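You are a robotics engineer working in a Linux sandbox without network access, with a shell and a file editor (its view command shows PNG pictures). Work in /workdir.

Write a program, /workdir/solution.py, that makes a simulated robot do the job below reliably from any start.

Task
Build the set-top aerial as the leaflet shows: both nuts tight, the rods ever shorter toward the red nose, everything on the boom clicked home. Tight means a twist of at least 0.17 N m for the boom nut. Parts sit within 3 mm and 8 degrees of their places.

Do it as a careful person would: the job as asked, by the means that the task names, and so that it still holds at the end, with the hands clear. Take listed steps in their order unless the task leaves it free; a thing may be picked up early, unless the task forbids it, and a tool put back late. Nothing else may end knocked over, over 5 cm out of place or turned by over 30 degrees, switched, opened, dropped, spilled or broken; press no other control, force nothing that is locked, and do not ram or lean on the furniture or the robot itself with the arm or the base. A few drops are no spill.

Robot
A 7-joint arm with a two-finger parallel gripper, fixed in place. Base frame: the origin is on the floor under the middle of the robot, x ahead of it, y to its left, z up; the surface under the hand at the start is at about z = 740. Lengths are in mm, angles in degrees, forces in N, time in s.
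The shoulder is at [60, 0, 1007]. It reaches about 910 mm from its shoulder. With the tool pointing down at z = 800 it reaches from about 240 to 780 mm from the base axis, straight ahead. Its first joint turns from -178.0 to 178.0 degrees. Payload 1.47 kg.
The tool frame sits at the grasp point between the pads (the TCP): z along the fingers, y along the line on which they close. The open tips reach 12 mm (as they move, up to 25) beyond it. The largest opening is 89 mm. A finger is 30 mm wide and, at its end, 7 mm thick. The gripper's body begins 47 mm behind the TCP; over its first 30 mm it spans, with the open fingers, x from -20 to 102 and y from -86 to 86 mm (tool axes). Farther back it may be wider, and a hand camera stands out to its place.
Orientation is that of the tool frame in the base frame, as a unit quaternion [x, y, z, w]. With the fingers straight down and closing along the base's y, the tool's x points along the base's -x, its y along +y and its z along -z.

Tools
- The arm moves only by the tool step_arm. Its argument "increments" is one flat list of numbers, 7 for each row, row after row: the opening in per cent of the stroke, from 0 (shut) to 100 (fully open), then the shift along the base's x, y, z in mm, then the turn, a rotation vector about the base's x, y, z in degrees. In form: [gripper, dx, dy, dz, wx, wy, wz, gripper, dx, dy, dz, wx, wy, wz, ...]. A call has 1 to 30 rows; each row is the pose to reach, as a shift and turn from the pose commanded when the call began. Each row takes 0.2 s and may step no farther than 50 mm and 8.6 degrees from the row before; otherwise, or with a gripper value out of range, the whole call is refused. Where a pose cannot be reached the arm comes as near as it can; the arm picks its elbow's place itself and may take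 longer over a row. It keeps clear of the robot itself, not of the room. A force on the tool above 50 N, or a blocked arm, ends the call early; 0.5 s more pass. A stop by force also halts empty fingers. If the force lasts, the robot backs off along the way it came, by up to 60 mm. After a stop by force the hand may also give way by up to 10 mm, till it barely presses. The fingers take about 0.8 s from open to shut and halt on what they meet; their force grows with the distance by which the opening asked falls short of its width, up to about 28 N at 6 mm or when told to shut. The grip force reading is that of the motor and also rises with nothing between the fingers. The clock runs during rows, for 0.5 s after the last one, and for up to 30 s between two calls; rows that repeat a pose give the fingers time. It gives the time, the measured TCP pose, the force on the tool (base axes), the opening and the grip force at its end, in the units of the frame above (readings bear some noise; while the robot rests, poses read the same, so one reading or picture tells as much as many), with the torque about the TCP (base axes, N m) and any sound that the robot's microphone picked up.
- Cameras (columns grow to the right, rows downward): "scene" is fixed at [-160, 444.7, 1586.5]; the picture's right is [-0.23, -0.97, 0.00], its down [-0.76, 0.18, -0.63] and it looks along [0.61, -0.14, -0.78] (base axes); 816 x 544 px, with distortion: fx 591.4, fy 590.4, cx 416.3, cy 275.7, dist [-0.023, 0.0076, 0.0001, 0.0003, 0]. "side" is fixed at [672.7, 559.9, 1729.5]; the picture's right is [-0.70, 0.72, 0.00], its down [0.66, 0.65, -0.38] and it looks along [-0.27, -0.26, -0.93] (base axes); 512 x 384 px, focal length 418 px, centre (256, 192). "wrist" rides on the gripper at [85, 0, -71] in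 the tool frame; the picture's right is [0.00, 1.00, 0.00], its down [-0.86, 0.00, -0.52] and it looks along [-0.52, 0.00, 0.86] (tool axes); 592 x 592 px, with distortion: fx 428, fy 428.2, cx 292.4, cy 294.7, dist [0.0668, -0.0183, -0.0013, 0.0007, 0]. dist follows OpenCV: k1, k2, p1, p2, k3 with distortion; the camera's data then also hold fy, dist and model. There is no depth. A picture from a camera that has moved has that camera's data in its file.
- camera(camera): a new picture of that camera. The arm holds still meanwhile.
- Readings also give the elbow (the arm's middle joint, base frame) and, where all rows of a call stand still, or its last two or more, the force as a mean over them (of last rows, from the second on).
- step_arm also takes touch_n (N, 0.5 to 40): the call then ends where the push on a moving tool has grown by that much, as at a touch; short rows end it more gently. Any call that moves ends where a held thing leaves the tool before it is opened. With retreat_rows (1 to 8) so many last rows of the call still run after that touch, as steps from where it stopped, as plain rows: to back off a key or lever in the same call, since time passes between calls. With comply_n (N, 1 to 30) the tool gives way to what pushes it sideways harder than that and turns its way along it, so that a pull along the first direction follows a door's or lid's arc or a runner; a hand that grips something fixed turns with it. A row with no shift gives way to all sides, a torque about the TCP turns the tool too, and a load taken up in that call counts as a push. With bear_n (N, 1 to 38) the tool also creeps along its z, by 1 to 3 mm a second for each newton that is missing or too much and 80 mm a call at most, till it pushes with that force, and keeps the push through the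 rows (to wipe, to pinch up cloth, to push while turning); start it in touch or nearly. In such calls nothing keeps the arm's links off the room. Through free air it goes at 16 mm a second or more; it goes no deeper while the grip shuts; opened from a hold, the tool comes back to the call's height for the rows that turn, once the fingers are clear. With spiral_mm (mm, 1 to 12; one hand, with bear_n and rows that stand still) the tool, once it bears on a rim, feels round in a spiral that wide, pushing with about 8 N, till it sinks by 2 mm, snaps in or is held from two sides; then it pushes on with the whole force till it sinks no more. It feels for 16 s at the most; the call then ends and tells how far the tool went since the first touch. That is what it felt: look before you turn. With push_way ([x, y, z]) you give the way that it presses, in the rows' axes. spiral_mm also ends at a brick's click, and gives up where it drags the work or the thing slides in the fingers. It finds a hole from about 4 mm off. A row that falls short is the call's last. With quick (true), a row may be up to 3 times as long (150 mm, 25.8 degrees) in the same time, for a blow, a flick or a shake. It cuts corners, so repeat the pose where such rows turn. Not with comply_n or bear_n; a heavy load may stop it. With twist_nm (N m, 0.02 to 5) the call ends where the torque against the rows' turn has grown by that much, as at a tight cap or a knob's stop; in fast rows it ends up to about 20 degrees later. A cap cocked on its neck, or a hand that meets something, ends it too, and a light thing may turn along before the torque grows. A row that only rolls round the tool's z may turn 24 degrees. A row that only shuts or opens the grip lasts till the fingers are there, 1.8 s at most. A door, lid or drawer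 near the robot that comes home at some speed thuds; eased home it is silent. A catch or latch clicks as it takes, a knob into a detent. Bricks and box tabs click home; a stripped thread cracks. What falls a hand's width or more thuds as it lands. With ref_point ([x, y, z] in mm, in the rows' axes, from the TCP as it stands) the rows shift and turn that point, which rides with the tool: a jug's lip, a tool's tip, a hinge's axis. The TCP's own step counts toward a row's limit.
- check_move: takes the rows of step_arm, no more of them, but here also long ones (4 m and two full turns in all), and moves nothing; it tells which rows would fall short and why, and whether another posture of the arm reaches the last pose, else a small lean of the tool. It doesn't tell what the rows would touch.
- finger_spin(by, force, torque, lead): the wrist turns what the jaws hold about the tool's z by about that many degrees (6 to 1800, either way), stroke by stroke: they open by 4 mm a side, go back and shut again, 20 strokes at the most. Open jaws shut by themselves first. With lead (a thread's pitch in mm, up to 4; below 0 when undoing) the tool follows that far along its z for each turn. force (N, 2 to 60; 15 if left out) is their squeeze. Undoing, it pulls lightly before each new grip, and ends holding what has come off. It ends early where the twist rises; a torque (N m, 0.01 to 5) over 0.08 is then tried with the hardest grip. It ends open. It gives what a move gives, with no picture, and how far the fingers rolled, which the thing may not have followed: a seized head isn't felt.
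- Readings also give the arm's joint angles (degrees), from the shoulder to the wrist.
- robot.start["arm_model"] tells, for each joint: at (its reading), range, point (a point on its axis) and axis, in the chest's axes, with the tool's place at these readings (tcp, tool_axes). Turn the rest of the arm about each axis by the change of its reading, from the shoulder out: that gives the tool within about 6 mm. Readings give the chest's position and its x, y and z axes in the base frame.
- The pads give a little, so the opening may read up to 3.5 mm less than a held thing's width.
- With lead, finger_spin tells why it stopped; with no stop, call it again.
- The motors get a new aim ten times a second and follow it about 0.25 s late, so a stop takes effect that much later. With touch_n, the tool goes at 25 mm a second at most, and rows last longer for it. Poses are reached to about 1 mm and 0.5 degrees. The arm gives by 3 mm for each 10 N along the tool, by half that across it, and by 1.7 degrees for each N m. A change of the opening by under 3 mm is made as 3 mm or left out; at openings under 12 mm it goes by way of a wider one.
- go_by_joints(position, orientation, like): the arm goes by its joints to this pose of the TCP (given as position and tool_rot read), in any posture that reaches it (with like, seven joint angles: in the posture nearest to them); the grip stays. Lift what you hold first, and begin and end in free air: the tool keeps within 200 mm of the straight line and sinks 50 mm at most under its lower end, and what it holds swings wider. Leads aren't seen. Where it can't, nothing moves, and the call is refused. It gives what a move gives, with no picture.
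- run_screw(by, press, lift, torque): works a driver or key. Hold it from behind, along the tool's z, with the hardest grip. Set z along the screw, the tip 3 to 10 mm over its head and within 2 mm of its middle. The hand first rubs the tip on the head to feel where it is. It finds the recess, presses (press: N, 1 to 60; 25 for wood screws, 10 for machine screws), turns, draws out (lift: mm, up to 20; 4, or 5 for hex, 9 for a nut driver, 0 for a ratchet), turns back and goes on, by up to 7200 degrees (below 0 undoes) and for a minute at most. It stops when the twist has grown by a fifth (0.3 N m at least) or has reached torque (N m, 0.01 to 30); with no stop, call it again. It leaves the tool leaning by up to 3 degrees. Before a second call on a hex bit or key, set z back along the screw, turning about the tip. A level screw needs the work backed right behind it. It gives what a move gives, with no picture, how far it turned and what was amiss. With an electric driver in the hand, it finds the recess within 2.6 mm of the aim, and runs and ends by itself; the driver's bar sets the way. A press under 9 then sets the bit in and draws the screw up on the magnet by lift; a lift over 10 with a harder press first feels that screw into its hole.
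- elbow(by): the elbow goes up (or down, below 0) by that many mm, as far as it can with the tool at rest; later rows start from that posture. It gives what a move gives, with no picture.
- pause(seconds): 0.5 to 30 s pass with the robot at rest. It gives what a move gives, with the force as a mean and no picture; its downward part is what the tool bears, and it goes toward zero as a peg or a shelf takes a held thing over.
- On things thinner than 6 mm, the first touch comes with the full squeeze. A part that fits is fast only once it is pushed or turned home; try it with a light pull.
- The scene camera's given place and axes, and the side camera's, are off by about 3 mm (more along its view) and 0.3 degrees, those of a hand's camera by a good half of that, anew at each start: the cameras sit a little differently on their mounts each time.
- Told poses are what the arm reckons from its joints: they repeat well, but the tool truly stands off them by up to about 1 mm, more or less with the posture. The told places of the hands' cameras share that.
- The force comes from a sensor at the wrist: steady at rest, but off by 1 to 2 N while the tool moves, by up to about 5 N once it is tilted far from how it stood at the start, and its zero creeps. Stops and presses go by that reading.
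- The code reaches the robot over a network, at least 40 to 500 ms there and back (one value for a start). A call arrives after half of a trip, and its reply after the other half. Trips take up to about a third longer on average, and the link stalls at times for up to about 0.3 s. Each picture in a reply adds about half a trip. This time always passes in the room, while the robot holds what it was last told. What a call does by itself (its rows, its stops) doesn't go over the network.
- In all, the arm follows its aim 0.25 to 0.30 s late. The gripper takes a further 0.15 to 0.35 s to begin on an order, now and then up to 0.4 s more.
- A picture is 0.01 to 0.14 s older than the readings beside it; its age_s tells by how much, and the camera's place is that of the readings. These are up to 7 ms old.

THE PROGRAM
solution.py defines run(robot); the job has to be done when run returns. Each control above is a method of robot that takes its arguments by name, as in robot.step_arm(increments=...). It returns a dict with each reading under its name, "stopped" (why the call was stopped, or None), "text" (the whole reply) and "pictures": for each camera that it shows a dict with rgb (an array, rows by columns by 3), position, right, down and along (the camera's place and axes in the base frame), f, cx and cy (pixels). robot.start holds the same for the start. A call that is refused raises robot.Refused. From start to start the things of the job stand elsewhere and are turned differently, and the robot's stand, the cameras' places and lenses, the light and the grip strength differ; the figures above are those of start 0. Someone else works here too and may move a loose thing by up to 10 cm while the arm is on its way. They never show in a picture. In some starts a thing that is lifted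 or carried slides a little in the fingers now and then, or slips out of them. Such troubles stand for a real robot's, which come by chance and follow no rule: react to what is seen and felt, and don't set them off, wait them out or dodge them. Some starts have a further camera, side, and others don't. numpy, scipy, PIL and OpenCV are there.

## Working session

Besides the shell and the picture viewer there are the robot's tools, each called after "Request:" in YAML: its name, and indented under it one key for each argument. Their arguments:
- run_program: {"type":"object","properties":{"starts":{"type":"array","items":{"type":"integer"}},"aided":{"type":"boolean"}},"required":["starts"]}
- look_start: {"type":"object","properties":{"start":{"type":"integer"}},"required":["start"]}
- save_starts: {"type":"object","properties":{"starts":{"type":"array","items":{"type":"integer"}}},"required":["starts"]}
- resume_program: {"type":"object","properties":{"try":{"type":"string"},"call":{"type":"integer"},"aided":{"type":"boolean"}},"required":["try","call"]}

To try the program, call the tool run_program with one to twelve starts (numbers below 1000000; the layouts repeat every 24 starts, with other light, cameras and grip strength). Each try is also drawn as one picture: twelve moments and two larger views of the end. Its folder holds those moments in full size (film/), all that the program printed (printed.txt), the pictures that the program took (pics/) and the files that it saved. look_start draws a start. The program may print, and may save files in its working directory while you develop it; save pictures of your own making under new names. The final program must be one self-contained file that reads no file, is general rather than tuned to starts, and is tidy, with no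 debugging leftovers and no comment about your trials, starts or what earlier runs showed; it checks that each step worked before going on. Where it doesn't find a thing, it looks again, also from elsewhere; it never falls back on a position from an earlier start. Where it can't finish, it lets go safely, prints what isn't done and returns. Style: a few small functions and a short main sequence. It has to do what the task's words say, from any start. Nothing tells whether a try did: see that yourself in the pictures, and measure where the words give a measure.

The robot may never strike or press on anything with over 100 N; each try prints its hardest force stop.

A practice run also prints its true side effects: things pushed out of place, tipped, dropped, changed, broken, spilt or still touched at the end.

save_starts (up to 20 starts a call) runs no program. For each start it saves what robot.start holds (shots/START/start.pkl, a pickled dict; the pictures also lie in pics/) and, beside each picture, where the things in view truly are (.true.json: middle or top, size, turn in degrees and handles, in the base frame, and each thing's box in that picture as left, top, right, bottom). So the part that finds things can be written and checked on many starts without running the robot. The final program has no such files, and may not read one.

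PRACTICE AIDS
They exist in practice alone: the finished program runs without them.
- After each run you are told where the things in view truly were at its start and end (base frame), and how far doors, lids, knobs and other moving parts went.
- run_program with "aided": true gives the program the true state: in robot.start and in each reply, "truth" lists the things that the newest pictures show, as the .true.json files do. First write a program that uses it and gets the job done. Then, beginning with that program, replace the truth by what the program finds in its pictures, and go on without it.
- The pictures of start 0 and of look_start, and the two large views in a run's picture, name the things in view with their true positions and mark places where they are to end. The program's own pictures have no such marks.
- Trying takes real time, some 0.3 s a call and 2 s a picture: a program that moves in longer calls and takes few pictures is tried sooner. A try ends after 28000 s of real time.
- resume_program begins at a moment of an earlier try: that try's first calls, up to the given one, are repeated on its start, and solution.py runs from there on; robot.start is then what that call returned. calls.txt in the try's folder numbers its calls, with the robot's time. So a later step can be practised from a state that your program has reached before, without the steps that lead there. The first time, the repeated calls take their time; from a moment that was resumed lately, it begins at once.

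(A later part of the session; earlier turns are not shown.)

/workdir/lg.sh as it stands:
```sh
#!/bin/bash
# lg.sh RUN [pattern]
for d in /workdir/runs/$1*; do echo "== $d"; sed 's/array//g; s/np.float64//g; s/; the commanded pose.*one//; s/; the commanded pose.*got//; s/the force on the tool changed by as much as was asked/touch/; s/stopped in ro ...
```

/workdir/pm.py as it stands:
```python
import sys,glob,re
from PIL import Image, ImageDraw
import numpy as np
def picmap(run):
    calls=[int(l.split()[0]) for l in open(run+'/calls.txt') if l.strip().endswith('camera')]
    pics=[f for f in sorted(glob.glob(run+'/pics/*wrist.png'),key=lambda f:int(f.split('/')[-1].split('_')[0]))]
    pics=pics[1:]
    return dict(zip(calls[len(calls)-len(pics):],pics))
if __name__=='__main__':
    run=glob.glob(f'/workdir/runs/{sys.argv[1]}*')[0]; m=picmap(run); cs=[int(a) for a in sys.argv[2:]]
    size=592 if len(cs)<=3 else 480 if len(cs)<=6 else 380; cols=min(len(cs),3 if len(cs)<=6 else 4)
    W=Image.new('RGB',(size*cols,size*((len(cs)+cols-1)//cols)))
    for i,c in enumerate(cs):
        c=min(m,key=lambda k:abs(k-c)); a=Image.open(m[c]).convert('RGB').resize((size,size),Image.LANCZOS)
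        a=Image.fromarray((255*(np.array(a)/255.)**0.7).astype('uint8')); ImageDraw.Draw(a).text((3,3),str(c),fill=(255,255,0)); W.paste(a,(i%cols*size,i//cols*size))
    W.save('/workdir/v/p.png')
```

Request:
run_program:
  starts: [59,74,75,77,80,82,84,89]
  aided: true

```text
start 59: the program ran to its end; ended at 1256 s after 552 calls; force stops 0; side effects: none; picture: runs/018_start59/film.png
truly, at the start (base frame, mm): aerial boom middle [332.0, 258.0, 763.0], turned -45.0 degrees; boom pillar middle [271.0, 378.0, 768.0], turned -154.0 degrees; boom pillar middle [276.0, 257.0, 768.0], turned -143.0 degrees; boom nut middle [477.0, 176.0, 754.0], turned -67.0 degrees; boom nut middle [628.0, 315.0, 754.0], turned 62.0 degrees; aerial rod middle [612.0, 173.0, 760.0], turned -45.0 degrees; aerial rod middle [271.0, 514.0, 760.0], turned -45.0 degrees; aerial rod middle [665.0, 120.0, 760.0], turned -45.0 degrees; aerial rod middle [217.0, 568.0, 760.0], turned -45.0 degrees; aerial rod middle [585.0, 200.0, 760.0], turned -45.0 degrees; aerial rod middle [132.0, 538.0, 757.0], turned -49.0 degrees; aerial rod middle [244.0, 541.0, 760.0], turned -45.0 degrees; aerial rod middle [638.0, 147.0, 760.0], turned -45.0 degrees; twin-rod reflector middle [470.0, 463.0, 779.0], turned 45.0 degrees; terminal box middle [325.0, 501.0, 760.0], turned -165.0 degrees; terminal box lid middle [361.0, 296.0, 755.0], turned 168.0 degrees
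truly, at the end (base frame, mm): aerial boom middle [435.0, 363.0, 809.0], turned -46.0 degrees; boom pillar middle [356.0, 444.0, 782.0], turned -154.0 degrees; boom pillar middle [513.0, 285.0, 782.0], turned 117.0 degrees; boom nut middle [512.0, 285.0, 822.0], turned -85.0 degrees; boom nut middle [356.0, 443.0, 822.0], turned 98.0 degrees; aerial rod middle [378.0, 422.0, 818.0], turned 134.0 degrees; aerial rod middle [400.0, 399.0, 818.0], turned -46.0 degrees; aerial rod middle [422.0, 377.0, 818.0], turned 135.0 degrees; aerial rod middle [445.0, 354.0, 818.0], turned 134.0 degrees; aerial rod middle [467.0, 331.0, 818.0], turned 134.0 degrees; aerial rod middle [489.0, 308.0, 818.0], turned 134.0 degrees; aerial rod middle [534.0, 262.0, 818.0], turned 134.0 degrees; aerial rod middle [556.0, 239.0, 818.0], turned 134.0 degrees; twin-rod reflector middle [312.0, 490.0, 837.0], turned -45.0 degrees; terminal box middle [334.0, 467.0, 822.0], turned 134.0 degrees; terminal box lid middle [334.0, 467.0, 839.0], turned 134.0 degrees
The aerial is built.

start 74: the program ran to its end; ended at 262 s after 107 calls; force stops 0; side effects: none; picture: runs/018_start74/film.png
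truly, at the start (base frame, mm): aerial boom middle [402.0, 400.0, 763.0], turned -45.0 degrees; boom pillar middle [348.0, 516.0, 768.0], turned -71.0 degrees; boom pillar middle [431.0, 294.0, 760.0], turned 179.0 degrees; boom nut middle [483.0, 386.0, 754.0], turned -138.0 degrees; boom nut middle [582.0, 345.0, 754.0], turned -12.0 degrees; aerial rod middle [682.0, 315.0, 760.0], turned -45.0 degrees; aerial rod middle [341.0, 656.0, 760.0], turned -45.0 degrees; aerial rod middle [736.0, 261.0, 760.0], turned -45.0 degrees; aerial rod middle [288.0, 709.0, 760.0], turned -45.0 degrees; aerial rod middle [655.0, 342.0, 760.0], turned -45.0 degrees; aerial rod middle [261.0, 736.0, 760.0], turned -45.0 degrees; aerial rod middle [314.0, 682.0, 760.0], turned -45.0 degrees; aerial rod middle [709.0, 288.0, 760.0], turned -45.0 degrees; twin-rod reflector middle [542.0, 578.0, 779.0], turned -136.0 degrees; terminal box middle [428.0, 463.0, 764.0], turned -45.0 degrees; terminal box lid middle [452.0, 415.0, 755.0], turned -48.0 degrees
truly, at the end (base frame, mm): aerial boom middle [402.0, 400.0, 763.0], turned -45.0 degrees; boom pillar middle [427.0, 585.0, 782.0], turned -96.0 degrees; boom pillar middle [431.0, 294.0, 760.0], turned 179.0 degrees; boom nut middle [483.0, 386.0, 754.0], turned -138.0 degrees; boom nut middle [582.0, 345.0, 754.0], turned -12.0 degrees; aerial rod middle [682.0, 315.0, 760.0], turned -45.0 degrees; aerial rod middle [341.0, 656.0, 760.0], turned -45.0 degrees; aerial rod middle [736.0, 261.0, 760.0], turned -45.0 degrees; aerial rod middle [288.0, 709.0, 760.0], turned -45.0 degrees; aerial rod middle [655.0, 342.0, 760.0], turned -45.0 degrees; aerial rod middle [261.0, 736.0, 760.0], turned -45.0 degrees; aerial rod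 middle [314.0, 682.0, 760.0], turned -45.0 degrees; aerial rod middle [709.0, 288.0, 760.0], turned -45.0 degrees; twin-rod reflector middle [542.0, 578.0, 779.0], turned -136.0 degrees; terminal box middle [428.0, 463.0, 764.0], turned -45.0 degrees; terminal box lid middle [452.0, 415.0, 755.0], turned -48.0 degrees
Stopped, since the pillar could not be mounted. Not mounted: pillar, boom, nut, nut, box, lid, reflector, rod 260, rod 240, rod 220, rod 200, rod 180, rod 160, rod 140, rod 120.

start 75: the program ran to its end; ended at 1882 s after 589 calls; force stops 0; side effects: none; picture: runs/018_start75/film.png
truly, at the start (base frame, mm): aerial boom middle [367.0, 294.0, 763.0], turned -45.0 degrees; boom pillar middle [319.0, 504.0, 768.0], turned -118.0 degrees; boom pillar middle [331.0, 446.0, 768.0], turned -59.0 degrees; boom nut middle [423.0, 185.0, 754.0], turned -59.0 degrees; boom nut middle [516.0, 234.0, 754.0], turned -45.0 degrees; aerial rod middle [647.0, 209.0, 760.0], turned -45.0 degrees; aerial rod middle [306.0, 550.0, 760.0], turned -45.0 degrees; aerial rod middle [726.0, 123.0, 754.0], turned -32.0 degrees; aerial rod middle [252.0, 603.0, 760.0], turned -45.0 degrees; aerial rod middle [620.0, 236.0, 760.0], turned -45.0 degrees; aerial rod middle [160.0, 589.0, 757.0], turned 147.0 degrees; aerial rod middle [279.0, 576.0, 760.0], turned -45.0 degrees; aerial rod middle [674.0, 182.0, 760.0], turned -45.0 degrees; twin-rod reflector middle [514.0, 499.0, 779.0], turned 50.0 degrees; terminal box middle [377.0, 543.0, 760.0], turned 114.0 degrees; terminal box lid middle [612.0, 292.0, 755.0], turned -38.0 degrees
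truly, at the end (base frame, mm): aerial boom middle [472.0, 399.0, 809.0], turned -45.0 degrees; boom pillar middle [391.0, 478.0, 782.0], turned -140.0 degrees; boom pillar middle [549.0, 322.0, 782.0], turned -108.0 degrees; boom nut middle [391.0, 478.0, 822.0], turned 91.0 degrees; boom nut middle [549.0, 322.0, 822.0], turned -1.0 degrees; aerial rod middle [413.0, 457.0, 818.0], turned 135.0 degrees; aerial rod middle [436.0, 435.0, 818.0], turned 135.0 degrees; aerial rod middle [393.0, 303.0, 760.0], turned 71.0 degrees; aerial rod middle [253.0, 604.0, 760.0], turned -45.0 degrees; aerial rod middle [620.0, 236.0, 760.0], turned -45.0 degrees; aerial rod middle [161.0, 589.0, 757.0], turned 147.0 degrees; aerial rod middle [279.0, 577.0, 760.0], turned -45.0 degrees; aerial rod middle [674.0, 182.0, 760.0], turned -45.0 degrees; twin-rod reflector middle [347.0, 523.0, 837.0], turned -44.0 degrees; terminal box middle [370.0, 501.0, 822.0], turned 135.0 degrees; terminal box lid middle [370.0, 501.0, 839.0], turned 135.0 degrees
Stopped, since the rod 220 could not be mounted. Not mounted: rod 220, rod 200, rod 180, rod 160, rod 140, rod 120.

start 77: the program ran to its end; ended at 1924 s after 747 calls; force stops 0; side effects: none; picture: runs/018_start77/film.png
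truly, at the start (base frame, mm): aerial boom middle [402.0, 329.0, 763.0], turned -45.0 degrees; boom pillar middle [367.0, 543.0, 768.0], turned -131.0 degrees; boom pillar middle [428.0, 225.0, 760.0], turned 155.0 degrees; boom nut middle [509.0, 311.0, 754.0], turned -45.0 degrees; boom nut middle [551.0, 269.0, 754.0], turned -45.0 degrees; aerial rod middle [682.0, 244.0, 760.0], turned -45.0 degrees; aerial rod middle [311.0, 555.0, 757.0], turned -44.0 degrees; aerial rod middle [736.0, 191.0, 760.0], turned -45.0 degrees; aerial rod middle [288.0, 639.0, 760.0], turned -45.0 degrees; aerial rod middle [655.0, 271.0, 760.0], turned -45.0 degrees; aerial rod middle [220.0, 678.0, 753.0], turned 135.0 degrees; aerial rod middle [314.0, 612.0, 760.0], turned -45.0 degrees; aerial rod middle [709.0, 217.0, 760.0], turned -45.0 degrees; twin-rod reflector middle [541.0, 534.0, 779.0], turned 45.0 degrees; terminal box middle [411.0, 381.0, 760.0], turned -135.0 degrees; terminal box lid middle [468.0, 352.0, 755.0], turned -45.0 degrees
truly, at the end (base frame, mm): aerial boom middle [507.0, 434.0, 809.0], turned -45.0 degrees; boom pillar middle [584.0, 357.0, 782.0], turned 172.0 degrees; boom pillar middle [427.0, 514.0, 782.0], turned 164.0 degrees; boom nut middle [427.0, 514.0, 822.0], turned 5.0 degrees; boom nut middle [584.0, 357.0, 822.0], turned 1.0 degrees; aerial rod middle [448.0, 493.0, 817.0], turned -45.0 degrees; aerial rod middle [471.0, 470.0, 818.0], turned 135.0 degrees; aerial rod middle [493.0, 448.0, 818.0], turned -45.0 degrees; aerial rod middle [516.0, 425.0, 818.0], turned 135.0 degrees; aerial rod middle [538.0, 402.0, 818.0], turned -45.0 degrees; aerial rod middle [561.0, 380.0, 818.0], turned 135.0 degrees; aerial rod middle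 [606.0, 334.0, 818.0], turned -45.0 degrees; aerial rod middle [628.0, 311.0, 818.0], turned -45.0 degrees; twin-rod reflector middle [382.0, 560.0, 837.0], turned 134.0 degrees; terminal box middle [405.0, 537.0, 822.0], turned -45.0 degrees; terminal box lid middle [405.0, 537.0, 839.0], turned -47.0 degrees
The aerial is built.

start 80: the program ran to its end; ended at 1956 s after 592 calls; force stops 0; side effects: none; picture: runs/018_start80/film.png
truly, at the start (base frame, mm): aerial boom middle [261.0, 400.0, 763.0], turned -45.0 degrees; boom pillar middle [44.0, 716.0, 760.0], turned 93.0 degrees; boom pillar middle [225.0, 629.0, 768.0], turned 85.0 degrees; boom nut middle [397.0, 335.0, 754.0], turned 127.0 degrees; boom nut middle [495.0, 400.0, 754.0], turned -37.0 degrees; aerial rod middle [541.0, 315.0, 760.0], turned -45.0 degrees; aerial rod middle [200.0, 656.0, 760.0], turned -45.0 degrees; aerial rod middle [595.0, 261.0, 760.0], turned -45.0 degrees; aerial rod middle [146.0, 709.0, 760.0], turned -45.0 degrees; aerial rod middle [514.0, 342.0, 760.0], turned -45.0 degrees; aerial rod middle [130.0, 797.0, 753.0], turned 139.0 degrees; aerial rod middle [173.0, 682.0, 760.0], turned -45.0 degrees; aerial rod middle [568.0, 288.0, 760.0], turned -45.0 degrees; twin-rod reflector middle [399.0, 605.0, 779.0], turned 45.0 degrees; terminal box middle [236.0, 519.0, 760.0], turned 77.0 degrees; terminal box lid middle [293.0, 429.0, 755.0], turned -161.0 degrees
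truly, at the end (base frame, mm): aerial boom middle [365.0, 506.0, 809.0], turned -45.0 degrees; boom pillar middle [286.0, 585.0, 782.0], turned 61.0 degrees; boom pillar middle [442.0, 429.0, 782.0], turned 3.0 degrees; boom nut middle [285.0, 585.0, 822.0], turned -166.0 degrees; boom nut middle [442.0, 428.0, 822.0], turned 19.0 degrees; aerial rod middle [306.0, 564.0, 818.0], turned -45.0 degrees; aerial rod middle [328.0, 542.0, 818.0], turned 135.0 degrees; aerial rod middle [351.0, 519.0, 818.0], turned -45.0 degrees; aerial rod middle [374.0, 496.0, 818.0], turned -45.0 degrees; aerial rod middle [396.0, 474.0, 818.0], turned -44.0 degrees; aerial rod middle [129.0, 797.0, 753.0], turned 138.0 degrees; aerial rod middle [173.0, 683.0, 760.0], turned -45.0 degrees; aerial rod middle [568.0, 289.0, 760.0], turned -45.0 degrees; twin-rod reflector middle [239.0, 630.0, 837.0], turned -45.0 degrees; terminal box middle [262.0, 608.0, 822.0], turned 135.0 degrees; terminal box lid middle [262.0, 608.0, 839.0], turned 135.0 degrees
Stopped, since the rod 160 could not be mounted. Not mounted: rod 160, rod 140, rod 120.

start 82: the program ran to its end; ended at 1398 s after 623 calls; force stops 0; side effects: none; picture: runs/018_start82/film.png
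truly, at the start (base frame, mm): aerial boom middle [332.0, 329.0, 763.0], turned -45.0 degrees; boom pillar middle [280.0, 522.0, 768.0], turned 81.0 degrees; boom pillar middle [254.0, 470.0, 768.0], turned 180.0 degrees; boom nut middle [551.0, 303.0, 754.0], turned -62.0 degrees; boom nut middle [617.0, 359.0, 754.0], turned -143.0 degrees; aerial rod middle [612.0, 244.0, 760.0], turned -45.0 degrees; aerial rod middle [271.0, 585.0, 760.0], turned -45.0 degrees; aerial rod middle [665.0, 190.0, 760.0], turned -45.0 degrees; aerial rod middle [217.0, 639.0, 760.0], turned -45.0 degrees; aerial rod middle [585.0, 271.0, 760.0], turned -45.0 degrees; aerial rod middle [214.0, 691.0, 757.0], turned -44.0 degrees; aerial rod middle [217.0, 585.0, 757.0], turned -43.0 degrees; aerial rod middle [638.0, 217.0, 760.0], turned -45.0 degrees; twin-rod reflector middle [470.0, 534.0, 779.0], turned 45.0 degrees; terminal box middle [329.0, 259.0, 755.0], turned -135.0 degrees; terminal box lid middle [428.0, 295.0, 755.0], turned 88.0 degrees
truly, at the end (base frame, mm): aerial boom middle [437.0, 435.0, 809.0], turned -45.0 degrees; boom pillar middle [357.0, 515.0, 782.0], turned 49.0 degrees; boom pillar middle [514.0, 357.0, 782.0], turned 62.0 degrees; boom nut middle [514.0, 357.0, 822.0], turned 5.0 degrees; boom nut middle [357.0, 514.0, 822.0], turned -176.0 degrees; aerial rod middle [379.0, 494.0, 818.0], turned -45.0 degrees; aerial rod middle [401.0, 471.0, 818.0], turned 135.0 degrees; aerial rod middle [424.0, 448.0, 818.0], turned 135.0 degrees; aerial rod middle [446.0, 426.0, 818.0], turned 135.0 degrees; aerial rod middle [469.0, 403.0, 818.0], turned 135.0 degrees; aerial rod middle [492.0, 380.0, 818.0], turned -45.0 degrees; aerial rod middle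 [537.0, 335.0, 818.0], turned 135.0 degrees; aerial rod middle [560.0, 313.0, 818.0], turned -45.0 degrees; twin-rod reflector middle [312.0, 560.0, 837.0], turned -45.0 degrees; terminal box middle [335.0, 537.0, 822.0], turned 135.0 degrees; terminal box lid middle [335.0, 537.0, 839.0], turned -44.0 degrees
The aerial is built.

start 84: the program ran to its end; ended at 1694 s after 767 calls; force stops 0; side effects: none; picture: runs/018_start84/film.png
truly, at the start (base frame, mm): aerial boom middle [296.0, 364.0, 763.0], turned -45.0 degrees; boom pillar middle [201.0, 523.0, 768.0], turned -97.0 degrees; boom pillar middle [247.0, 480.0, 768.0], turned 123.0 degrees; boom nut middle [586.0, 468.0, 754.0], turned -71.0 degrees; boom nut middle [539.0, 357.0, 754.0], turned 135.0 degrees; aerial rod middle [576.0, 280.0, 760.0], turned -45.0 degrees; aerial rod middle [235.0, 620.0, 760.0], turned -45.0 degrees; aerial rod middle [656.0, 199.0, 753.0], turned -30.0 degrees; aerial rod middle [182.0, 414.0, 757.0], turned -135.0 degrees; aerial rod middle [549.0, 306.0, 760.0], turned -45.0 degrees; aerial rod middle [174.0, 748.0, 757.0], turned 136.0 degrees; aerial rod middle [208.0, 647.0, 760.0], turned -45.0 degrees; aerial rod middle [603.0, 253.0, 760.0], turned -45.0 degrees; twin-rod reflector middle [435.0, 569.0, 779.0], turned 45.0 degrees; terminal box middle [322.0, 428.0, 764.0], turned -45.0 degrees; terminal box lid middle [362.0, 388.0, 755.0], turned -45.0 degrees
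truly, at the end (base frame, mm): aerial boom middle [399.0, 469.0, 809.0], turned -45.0 degrees; boom pillar middle [320.0, 549.0, 782.0], turned -125.0 degrees; boom pillar middle [477.0, 392.0, 782.0], turned 72.0 degrees; boom nut middle [320.0, 549.0, 822.0], turned -126.0 degrees; boom nut middle [477.0, 392.0, 822.0], turned -163.0 degrees; aerial rod middle [341.0, 528.0, 818.0], turned -45.0 degrees; aerial rod middle [363.0, 505.0, 818.0], turned 135.0 degrees; aerial rod middle [386.0, 483.0, 818.0], turned 135.0 degrees; aerial rod middle [409.0, 460.0, 818.0], turned -45.0 degrees; aerial rod middle [431.0, 437.0, 818.0], turned -45.0 degrees; aerial rod middle [454.0, 415.0, 818.0], turned 135.0 degrees; aerial rod middle [499.0, 369.0, 818.0], turned 135.0 degrees; aerial rod middle [521.0, 347.0, 817.0], turned -45.0 degrees; twin-rod reflector middle [274.0, 595.0, 837.0], turned -44.0 degrees; terminal box middle [297.0, 572.0, 822.0], turned 135.0 degrees; terminal box lid middle [297.0, 572.0, 839.0], turned -44.0 degrees
The aerial is built.

start 89: the program ran to its end; ended at 587 s after 220 calls; force stops 0; side effects: ae nut1 on the floor; picture: runs/018_start89/film.png
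truly, at the start (base frame, mm): aerial boom middle [402.0, 329.0, 763.0], turned -45.0 degrees; boom pillar middle [395.0, 579.0, 768.0], turned 116.0 degrees; boom pillar middle [399.0, 397.0, 768.0], turned 162.0 degrees; boom nut middle [509.0, 311.0, 754.0], turned -45.0 degrees; boom nut middle [665.0, 415.0, 754.0], turned -159.0 degrees; aerial rod middle [682.0, 244.0, 760.0], turned -45.0 degrees; aerial rod middle [341.0, 585.0, 760.0], turned -45.0 degrees; aerial rod middle [736.0, 191.0, 760.0], turned -45.0 degrees; aerial rod middle [288.0, 639.0, 760.0], turned -45.0 degrees; aerial rod middle [655.0, 271.0, 760.0], turned -45.0 degrees; aerial rod middle [261.0, 665.0, 760.0], turned -45.0 degrees; aerial rod middle [314.0, 612.0, 760.0], turned -45.0 degrees; aerial rod middle [709.0, 217.0, 760.0], turned -45.0 degrees; twin-rod reflector middle [556.0, 544.0, 779.0], turned 35.0 degrees; terminal box middle [341.0, 495.0, 760.0], turned -3.0 degrees; terminal box lid middle [433.0, 359.0, 755.0], turned -55.0 degrees
truly, at the end (base frame, mm): aerial boom middle [506.0, 433.0, 809.0], turned -45.0 degrees; boom pillar middle [584.0, 357.0, 782.0], turned 58.0 degrees; boom pillar middle [427.0, 513.0, 782.0], turned 119.0 degrees; boom nut middle [427.0, 514.0, 822.0], turned 10.0 degrees; boom nut middle [194.0, 326.0, 12.0], turned -147.0 degrees; aerial rod middle [682.0, 244.0, 760.0], turned -45.0 degrees; aerial rod middle [341.0, 585.0, 760.0], turned -45.0 degrees; aerial rod middle [736.0, 191.0, 760.0], turned -45.0 degrees; aerial rod middle [288.0, 639.0, 760.0], turned -45.0 degrees; aerial rod middle [655.0, 271.0, 760.0], turned -45.0 degrees; aerial rod middle [261.0, 666.0, 760.0], turned -45.0 degrees; aerial rod middle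 [314.0, 612.0, 760.0], turned -45.0 degrees; aerial rod middle [709.0, 217.0, 760.0], turned -45.0 degrees; twin-rod reflector middle [556.0, 544.0, 779.0], turned 35.0 degrees; terminal box middle [341.0, 495.0, 760.0], turned -2.0 degrees; terminal box lid middle [433.0, 359.0, 755.0], turned -55.0 degrees
Stopped, since the nut is nowhere to be seen. Not mounted: nut, box, lid, reflector, rod 260, rod 240, rod 220, rod 200, rod 180, rod 160, rod 140, rod 120.
```

```bash
cd /workdir; ./lg.sh 018_start74 "pillar|SETBACK|Trace" 190 | head -24; ./lg.sh 018_start89 . 190 | tail -32
```

```text
== /workdir/runs/018_start74
[59|28] detect pillar 0.27 False u98 v-151 z27 tilt2
[59|28] detect pillar 0.26 False u-120 v-56 z21 tilt7
[100|32] detect pillar 0.89 True u-121 v-56 z20 tilt0
[100|32] detect pillar 0 False NONE
[154|54] detect pillar 0 False NONE
[176|64] detect pillar 0.28 True u156 v220 z2 tilt90
[186|68] sight pillar 0.89 [-0.17 -0.63 0. ] [0. -0. -0.08]
[191|71] gripped pillar 19.9 20 [0.6 0.3 -0.5]
[199|78] hold pillar firm (0.77, ([-0.33, -0.18, -0.02]), ([0., 0., 0.])) (0.73, ([-0.29, -0.18, 0. ]), ([0. , 0.5, 0. ]))
[209|82] home pillar [0.17 0.34 -0.03]
[212|85] sight pillar 0.89 [-0.01 0.66 0.61] [-0.16 0.09 -0. ]
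[212|85] done pillar []
[212|85] no way pillar u156 v220 z2 tilt90
[232|95] detect pillar 0.33 True u41 v223 z2 tilt90
[232|95] no way pillar u41 v223 z2 tilt90
[257|106] detect pillar 0.36 True u234 v221 z2 tilt90
[257|106] no way pillar u234 v221 z2 tilt90
[257|106] no way pillar u234 v221 z2 tilt90
[257|106] no way pillar u234 v221 z2 tilt90
[257|106] no way pillar u234 v221 z2 tilt90
[257|106] no way pillar u234 v221 z2 tilt90
[257|106] no way pillar u234 v221 z2 tilt90
[257|106] no way pillar u234 v221 z2 tilt90
[202|93] home boom [-0.52 -0.44 -0.33]
[205|96] sight boom 0.86 [-1.05 -0.21 -0.04] [0.07 0.49 0.08]
[205|96] done boom []
[213|100] sight nut 0.87 [0.06 -0.59 0. ] [0. 0. 0.2]
[218|103] gripped nut 24.6 24 [-0.5 -0.5 -0.3]
[228|110] hold nut firm (0.84, ([-0.26, 0.16, -0.02]), ([0., -0., 0.])) (0.77, ([0.72, 0.19, -0.99]), ([0. , 1.1, -0. ]))
[228|110] sight boom 0.79 [-1.21 0.48 -0. ] [-0. -0. -0.04]
[230|111] miss [-0.92 0.13 0. 0.23 0.03 -0.11]
[232|113] lowered 14.8 [0.33 0.26] [0. 0. 0.9]
[233|114] lowered 14.8 [0.22 1.06] [-0.4 0.1 0.7]
[236|115] spiral row 5: it sank and bears again, or is held from two sides [2.1, -0.3, -9.2]
[237|116] lowered 5.7 [-2.14 -0.19] [0.1 -0.2 0.8]
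[246|118] thread None [-2.4 -0.4 2.5] [-0.6 0.7 -0.7]
[249|121] pull True [0.4 0.9 -4.9] 0.0
[250|122] home nut [-1.84 0.61 -5.05]
[312|125] spin 900.0 None [426.9, 513.8, 844.5] []
[374|127] spin 900.0 None [426.6, 514.1, 845.8] []
[400|129] spin 120.0 the twist at the wrist rose to the torque asked for [426.5, 513.6, 848.4] []
[401|131] sight nut 0.82 [0.37 -0.11 -0.14] [0.04 -0.38 -0.01]
[401|131] done nut []
[401|131] rearrange nut u130 v215 z8 tilt0 > 0 lean 15 15 ((25.0), (38.0)) [0. -6. 33.] [-304. -196. 748.]
[410|135] sight nut 0.84 [-0.3 0.12 0. ] [0. -0. 0.03]
[415|138] gripped nut 25.0 25.0 [0. -1.1 -0.7]
[429|144] set down nut [-0.1 -0.8 -1.8] None
 <145 step_arm> thud [61.9, 419.8, 778.1] [-0.01, -0.32, -0.31] [0.04, -0.01, 0.01] 37.8 
[435|150] sight nut 0.0 [-0.37 -0.47 0. ] [0. -0. 0.]
[437|151] SETBACK nut the nut is not where it should be None
[460|160] detect nut 0 False NONE
[499|176] detect nut 0 False NONE
[531|191] detect nut 0.0 False NONE
[586|220] detect nut 0.0 False NONE
real 387.34891986846924
```

```bash
cd /workdir && ./lg.sh 018_start75 "rod 220|SETBACK|Trace" 190 | head -24; ./lg.sh 018_start80 "rod 160|SETBACK|Trace" 190 | head -14; for s in 59 77 82 84; do ./lg.sh 018_start$s "SETBACK|no way|spiral| slid|pop|thud|Trace|trail|strayed" 170; done
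```

```text
== /workdir/runs/018_start75
[95|42] detect rod 220 0.41 False u375 v11 z1 tilt175
[132|46] detect rod 220 0.55 False u376 v12 z0 tilt175
[247|89] detect rod 220 0.51 False u375 v12 z0 tilt175
[984|350] SETBACK reflector the hand was stopped on its way row 2: the held thing left the tool
[1121|441] rearrange rod 220 u375 v12 z0 tilt175 > 123 lean 10 51 (6.8, 13.8) [2. 45. -6.] [26. -120. 776.]
[1132|446] sight rod 220 0.77 [0.05 0.83 0.99] [0.49 0.51 0.45]
[1137|449] gripped rod 220 6.7 6.8 [-0.8 1.4 0.4]
[1157|456] set down rod 220 [-0.8 1.4 -2.4] None
[1184|469] detect rod 220 0.64 True u13 v-97 z7 tilt180
[1184|469] no way rod 220 u13 v-97 z7 tilt180
[1238|480] detect rod 220 0.63 True u14 v-97 z7 tilt180
[1238|480] no way rod 220 u14 v-97 z7 tilt180
[1289|489] detect rod 220 0.59 True u13 v-97 z7 tilt180
[1289|489] no way rod 220 u13 v-97 z7 tilt180
[1339|496] detect rod 220 0.64 True u13 v-97 z7 tilt180
[1339|496] no way rod 220 u13 v-97 z7 tilt180
[1390|505] detect rod 220 0.55 True u13 v-97 z7 tilt180
[1390|505] no way rod 220 u13 v-97 z7 tilt180
[1440|514] detect rod 220 0.64 True u13 v-97 z7 tilt180
[1440|514] no way rod 220 u13 v-97 z7 tilt180
[1490|523] detect rod 220 0.58 True u14 v-97 z7 tilt180
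[1490|523] no way rod 220 u14 v-97 z7 tilt180
[1540|532] detect rod 220 0.64 True u13 v-97 z7 tilt180
== /workdir/runs/018_start80
[100|40] detect rod 160 0.37 False u-376 v65 z3 tilt112
[133|44] detect rod 160 0.46 False u-376 v67 z3 tilt114
[191|62] detect rod 160 0.46 False u-375 v67 z3 tilt113
[1250|482] no way rod 160 u-375 v67 z3 tilt113
[1299|491] detect rod 160 0.48 False u-376 v67 z3 tilt112
[1299|491] no way rod 160 u-376 v67 z3 tilt112
[1349|497] detect rod 160 0.48 False u-376 v67 z3 tilt113
[1349|497] no way rod 160 u-376 v67 z3 tilt113
[1397|505] detect rod 160 0.47 False u-376 v67 z3 tilt113
[1397|505] no way rod 160 u-376 v67 z3 tilt113
[1449|513] detect rod 160 0.48 False u-376 v67 z3 tilt113
[1449|513] no way rod 160 u-376 v67 z3 tilt113
[1500|521] detect rod 160 0.47 False u-376 v67 z3 tilt112
== /workdir/runs/018_start59
[257|114] SETBACK boom it did not come away freely row 5: the held thing left the tool
[311|144] spiral row 5: it sank and bears again, or is held from two sides [0.2, -0.1, -12.2]
== /workdir/runs/018_start77
[277|92] spiral row 5: it sank and bears again, or is held from two sides [0.1, -0.9, -67.0]
[316|113] spiral row 5: it sank and bears again, or is held from two sides [-0.2, -0.8, -67.3]
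[345|131] hold boom slid (0.79, ([-0.97, 0.24, -0.06]), ([0., 0., 0.])) (0.91, ([-0.35, 0.3 , -0.72]), ([0. , 0.6, 0.1]))
[856|246] SETBACK box the box is not where it should be None
[990|314] SETBACK reflector the reflector is not where it should be None
[1009|324] no way reflector u-46 v202 z1 tilt168
[1181|392] spiral row 5: it sank and bears again, or is held from two sides [0.0, -0.3, -8.3]
[1487|530] spiral row 5: it sank and bears again, or is held from two sides [-0.3, -1.0, -8.6]
[1541|559] spiral row 5: it sank and bears again, or is held from two sides [0.4, -0.8, -8.1]
[1636|613] SETBACK rod 160 the rod 160 is not where it should be None
== /workdir/runs/018_start82
[218|87] spiral row 5: it sank and bears again, or is held from two sides [-1.2, -1.2, 0.0]
[943|358] SETBACK rod 240 the rod 240 is not where it should be None
[1035|411] spiral row 5: it sank and bears again, or is held from two sides [-1.0, -1.3, 0.2]
== /workdir/runs/018_start84
[210|87] spiral row 5: it sank and bears again, or is held from two sides [-0.1, -1.2, 0.0]
[300|140] spiral row 5: it sank and bears again, or is held from two sides [1.9, -0.2, -9.0]
[487|164] SETBACK nut the fingers missed it None
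[508|174] strayed rod 220 0.37
[597|213] spiral None [0.0, 0.2, -0.9]
[1152|459] trail 17.88562771834927
[1390|589] SETBACK rod 160 the hand was stopped on its way row 3: the arm was blocked (arm near the robot's body)
[1454|619] SETBACK rod 160 the hand was stopped on its way row 18: the arm was blocked (arm near the robot's body)
 <735 step_arm> pop [519.7, 345.5, 848.6] [1.2, -1.6, -0.3] [0.37, -0.3, 0.04] 18.0 
[1663|738] done rod 120 ['snap', 'pop', 'snap']
[1663|738] SETBACK rod 120 something has come unclipped None
```

```bash
cd /workdir && grep -H "^he" runs/018*/log.txt | cut -c1-150; ./lg.sh 018_start74 "detect" 100 | head -24 | tr '\n' ';'; python3 pm.py 018_start74 20 28 32
```

```text
runs/018_start59/log.txt:he [0.74 0.39 0.78] [0.01 0.07 0.07] top 747.90909166053 [359.56378174 163.34165955] 827
runs/018_start74/log.txt:he [ 0.88 -0.56  0.74] [-0.03  0.26 -0.  ] top 748.00909166053 [360.62445068 185.61552429] 1959
runs/018_start75/log.txt:he [-1.15  0.25  1.31] [-0.04 -0.08  0.07] top 749.50909166053 [363.806427   165.46298218] 738
runs/018_start77/log.txt:he [-0.21  2.77 -0.6 ] [0.04 0.07 0.03] top 748.40909166053 [359.56378174 169.70562744] 872
runs/018_start80/log.txt:he [ 0.07 -0.46  0.55] [ 0.02 -0.24 -0.16] top 748.1090916605299 [362.74578857 164.40232849] 843
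runs/018_start82/log.txt:he [-0.87  1.2  -2.1 ] [ 0.06 -0.06  0.11] top 748.50909166053 [358.50311279 162.28100586] 719
runs/018_start84/log.txt:he [-0.02  0.85  1.74] [ 0.04  0.03 -0.07] top 747.7090916605299 [360.62445068 162.28100586] 736
runs/018_start89/log.txt:he [-0.16  0.03 -1.09] [-0.01 -0.15 -0.03] top 748 [361.63717651 253.5579071 ] 2109
== /workdir/runs/018_start74;[59|28] detect foot 0.37 True u-1 v48 z7 tilt0;[59|28] detect boom 0.42 True u-7 v-98 z15 tilt0;[59|28] detect reflector 0.39 True u-25 v126 z20 tilt0;[59|28] detect rod 260 0.52 True u259 v40 z18 tilt0;[59|28] detect rod 240 0.4 True u-224 v40 z18 tilt0;[59|28] detect rod 220 0.42 True u335 v40 z18 tilt0;[59|28] detect rod 200 0.43 True u-299 v40 z18 tilt0;[59|28] detect rod 180 0.54 True u221 v40 z18 tilt0;[59|28] detect rod 160 0.53 True u-337 v40 z18 tilt0;[59|28] detect rod 140 0.41 True u-260 v40 z18 tilt0;[59|28] detect rod 120 0.51 True u297 v36 z18 tilt0;[59|28] detect box 0.38 True u-26 v-39 z25 tilt0;[59|28] detect lid 0.53 True u25 v-52 z10 tilt0;[59|28] detect nut 0.41 True u166 v-10 z8 tilt0;[59|28] detect nut 0.53 True u67 v-51 z8 tilt0;[59|28] detect pillar 0.27 False u98 v-151 z27 tilt2;[59|28] detect pillar 0.26 False u-120 v-56 z21 tilt7;[100|32] detect pillar 0.89 True u-121 v-56 z20 tilt0;[100|32] detect pillar 0 False NONE;[154|54] detect pillar 0 False NONE;[176|64] detect pillar 0.28 True u156 v220 z2 tilt90;[232|95] detect pillar 0.33 True u41 v223 z2 tilt90;[257|106] detect pillar 0.36 True u234 v221 z2 tilt90;
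```

View /workdir/v/p.png

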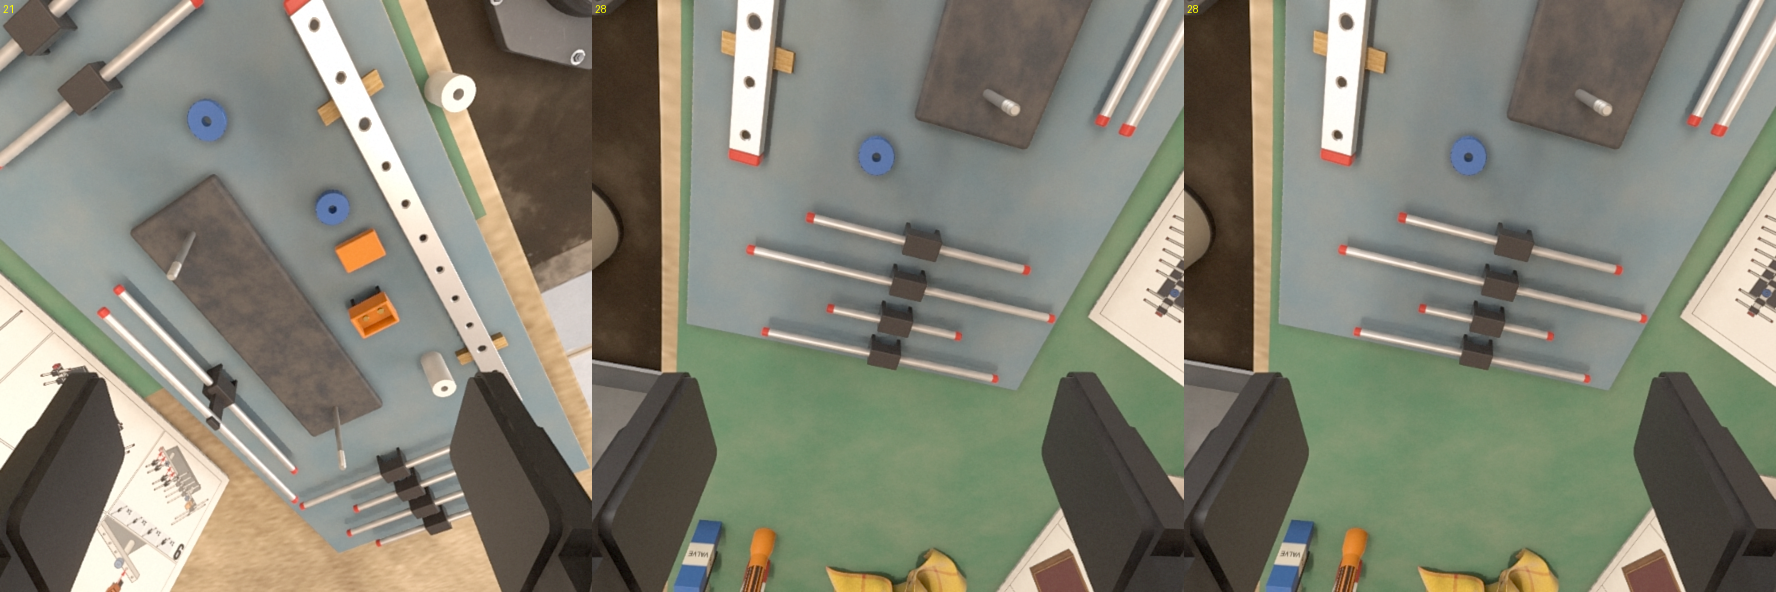

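```bash
cd /workdir && ./lg.sh 018_start77 . 150 | grep -B3 -A2 -E "SETBACK" ; ./lg.sh 018_start82 . 150 | grep -B3 -A2 -E "SETBACK"; ./lg.sh 018_start84 . 170 | grep -B3 -A2 -E "SETBACK|trail" | head -36;  ./lg.sh 018_start84 . 170 | grep -B8 -A3 -E "> pop"
```

```text
[816|231] set down box [-0.4 -0.4 -1.2] None
[846|242] detect box 0.71 True u-54 v-89 z25 tilt0
[854|245] sight box 0.0 [0. 0. 0.] [0. 0. 0.]
[856|246] SETBACK box the box is not where it should be None
[885|257] detect box 0.7 True u40 v-102 z25 tilt0
[893|260] sight box 0.69 [-0.12 -0.01 -0. ] [-0. 0. 0.29]
--
[970|307] done lid ['snap']
[970|307] rearrange reflector u-45 v128 z20 tilt0 > 0 lean 0 0 (6.8, 19.8) [0. -34. 43.] [-2. -112. 748.]
[987|312] sight reflector 0.0 [0. 0. -0.] [0. -0. -0.]
[990|314] SETBACK reflector the reflector is not where it should be None
[1009|324] detect reflector 0.34 False u-46 v202 z1 tilt168
[1009|324] no way reflector u-46 v202 z1 tilt168
--
[1625|608] done rod 180 ['snap']
[1625|608] rearrange rod 160 u-370 v3 z6 tilt72 > 72 lean 24 24 ((24.5), (31.5)) [24. 7. 12.] [219. -112. 757.]
[1634|612] sight rod 160 0.08 [0.94 -0.06 0.01] [-0.3 0.24 1.03]
[1636|613] SETBACK rod 160 the rod 160 is not where it should be None
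[1664|624] detect rod 160 0.6 True u-378 v3 z1 tilt90
[1664|624] rearrange rod 160 u-378 v3 z1 tilt90 > 90 lean 0 0 (6.8, 13.8) [22. 34. 18.] [220. -112. 757.]
[936|353] sight rod 260 0.83 [0.52 -0.49 0.19] [-0.11 0.08 0.17]
[936|353] done rod 260 ['snap']
[941|357] sight rod 240 0.03 [0.92 -0.56 -0. ] [-0. -0. -0.62]
[943|358] SETBACK rod 240 the rod 240 is not where it should be None
[966|367] detect rod 240 0.68 True u68 v-105 z18 tilt0
[970|370] sight rod 240 0.82 [-0.26 -0.31 0. ] [0. 0. -0.09]
[473|156] rearrange nut u178 v47 z8 tilt0 > 0 lean 15 15 ((25.0), (38.0)) [5. 5. 33.] [189. -68. 748.]
[478|159] sight nut 0.87 [-0.19 -1.39 -0. ] [0. -0. -0.18]
[484|162] gripped nut 0.0 25.0 [-1. -0.4 0.2]
[487|164] SETBACK nut the fingers missed it None
[508|174] strayed rod 220 0.37
[508|174] detect nut 0.65 False u203 v139 z5 tilt11
--
[1124|448] sight rod 200 0.72 [1.52 -0.64 0. ] [-0. -0. 0.02]
[1129|451] gripped rod 200 6.8 6.8 [0. 0.2 -0.4]
[1152|459] set down rod 200 [0.1 0.2 17.9] row 13: touch
[1152|459] trail 17.88562771834927
[1187|474] detect rod 200 0.55 True u57 v-104 z9 tilt90
[1187|474] rearrange rod 200 u57 v-104 z9 tilt90 > 15 lean 20 55 (6.8, 13.8) [-22. 34. 26.] [204. -100. 750.]
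--
[1366|577] rearrange rod 160 u-303 v-105 z9 tilt90 > 15 lean 20 55 (6.8, 13.8) [-22. 34. 26.] [-307. -107. 750.]
[1375|581] sight rod 160 0.69 [0.26 0.05 -0. ] [-0. 0. 0.09]
[1380|584] gripped rod 160 6.8 6.8 [0.4 -0.5 0.3]
[1390|589] SETBACK rod 160 the hand was stopped on its way row 3: the arm was blocked (arm near the robot's body)
[1411|596] set down rod 160 [-0.1 -0.1 0.1] row 12: touch
[1432|608] detect rod 160 0.57 True u-304 v-104 z9 tilt90
[1432|608] rearrange rod 160 u-304 v-104 z9 tilt90 > 15 lean 20 55 (6.8, 13.8) [-22. 34. 26.] [-307. -107. 750.]
[1441|612] sight rod 160 0.69 [0.52 -0.24 0. ] [0. -0. 0.12]
[1446|615] gripped rod 160 6.8 6.8 [0.2 -0.3 0.2]
[1454|619] SETBACK rod 160 the hand was stopped on its way row 18: the arm was blocked (arm near the robot's body)
[1473|624] set down rod 160 [0.2 -0. -0.2] row 12: touch
[1493|634] detect rod 160 0.56 True u-303 v-105 z9 tilt90
--
 <736 step_arm> snap [519.8, 345.5, 848.6] [-0.89, -2.16, 0.04] [0.35, -0.21, 0.04] 20.8 
[1663|738] sight rod 120 0.75 [0.32 -0.33 -0.51] [-0.07 0.41 0.06]
[1663|738] done rod 120 ['snap', 'pop', 'snap']
[1663|738] SETBACK rod 120 something has come unclipped None
[1666|742] sight rod 140 0.69 [0.48 -0.44 -0. ] [-0. 0. 0.28]
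[1671|745] gripped rod 140 18.0 18 [-0.2 -0. -0.3]
[1636|718] sight rod 120 0.75 [0.25 -0.34 -0. ] [-0. 0. -0.01]
[1641|721] gripped rod 120 18.0 18 [-1.2 -0. -0.1]
[1648|727] hold rod 120 firm (0.47, ([-0.03, 0.15, -0.12]), ([0. , -0.1, -0. ])) (0.58, ([0.32, 0.21, -0.83]), ([0. , -0.4, -0.1]))
[1648|727] sight boom 0.53 [0.28 0.21 0.01] [-0. 0. -0.1]
[1651|728] miss [0.75 -1.21 0. 0.02 0.04 -0.21]
[1654|730] lowered 0.9 [-0.09 0.6 ] [1.3 -1.8 0.3]
 <734 step_arm> snap [520.2, 345.5, 848.8] [-3.0, -4.1, 16.1] [0.16, -0.04, 0.03] 18.0 
[1658|734] pressed ['snap'] [-1.7 -1.8 16.1] [520.2 345.5 848.8]
 <735 step_arm> pop [519.7, 345.5, 848.6] [1.2, -1.6, -0.3] [0.37, -0.3, 0.04] 18.0 
[1659|735] home rod 120 [-0.1 0.45 0.68]
 <736 step_arm> snap [519.8, 345.5, 848.6] [-0.89, -2.16, 0.04] [0.35, -0.21, 0.04] 20.8 
[1663|738] sight rod 120 0.75 [0.32 -0.33 -0.51] [-0.07 0.41 0.06]
```

```bash
cd /workdir && ./lg.sh 018_start77 . 150 | grep -A9 -E "no way reflector"; ./lg.sh 018_start84 . 170 | grep -A4 -E "1493"; python3 pm.py 018_start77 312 318 322
```

```text
[1009|324] no way reflector u-46 v202 z1 tilt168
[1036|332] detect reflector 0.3 True u-45 v168 z9 tilt90
[1036|332] rearrange reflector u-45 v168 z9 tilt90 > 90 lean 10 10 (6.8, 19.8) [22. 34. 19.] [9. -94. 757.]
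[1046|336] sight reflector 0.35 [-0.45 0.08 0. ] [0. 0. 0.18]
[1052|339] gripped reflector 6.8 6.8 [0.1 -0.2 0.2]
[1075|347] set down reflector [0.7 -0.2 0.7] row 2: touch
[1099|357] detect reflector 0.43 False u-2 v-112 z12 tilt102
[1099|357] rearrange reflector u-2 v-112 z12 tilt102 > 0 lean 30 72 (6.8, 13.8) [21. -70. 64.] [-2. -112. 748.]
[1110|361] sight reflector 0.53 [-0.08 -0.23 -0.54] [-0.02 1.16 0.15]
[1116|364] gripped reflector 6.8 6.8 [1. -0.7 0.3]
[1493|634] detect rod 160 0.56 True u-303 v-105 z9 tilt90
[1493|634] rearrange rod 160 u-303 v-105 z9 tilt90 > 15 lean 20 55 (6.8, 13.8) [-22. 34. 26.] [-307. -107. 750.]
[1502|638] sight rod 160 0.67 [0.81 0.26 0. ] [0. -0. 0.1]
[1507|641] gripped rod 160 6.8 6.8 [-0. -0.2 -0.4]
[1530|649] set down rod 160 [0.1 -0.2 -0.3] None
[1561|665] detect rod 160 0.67 True u-308 v-108 z18 tilt0
```

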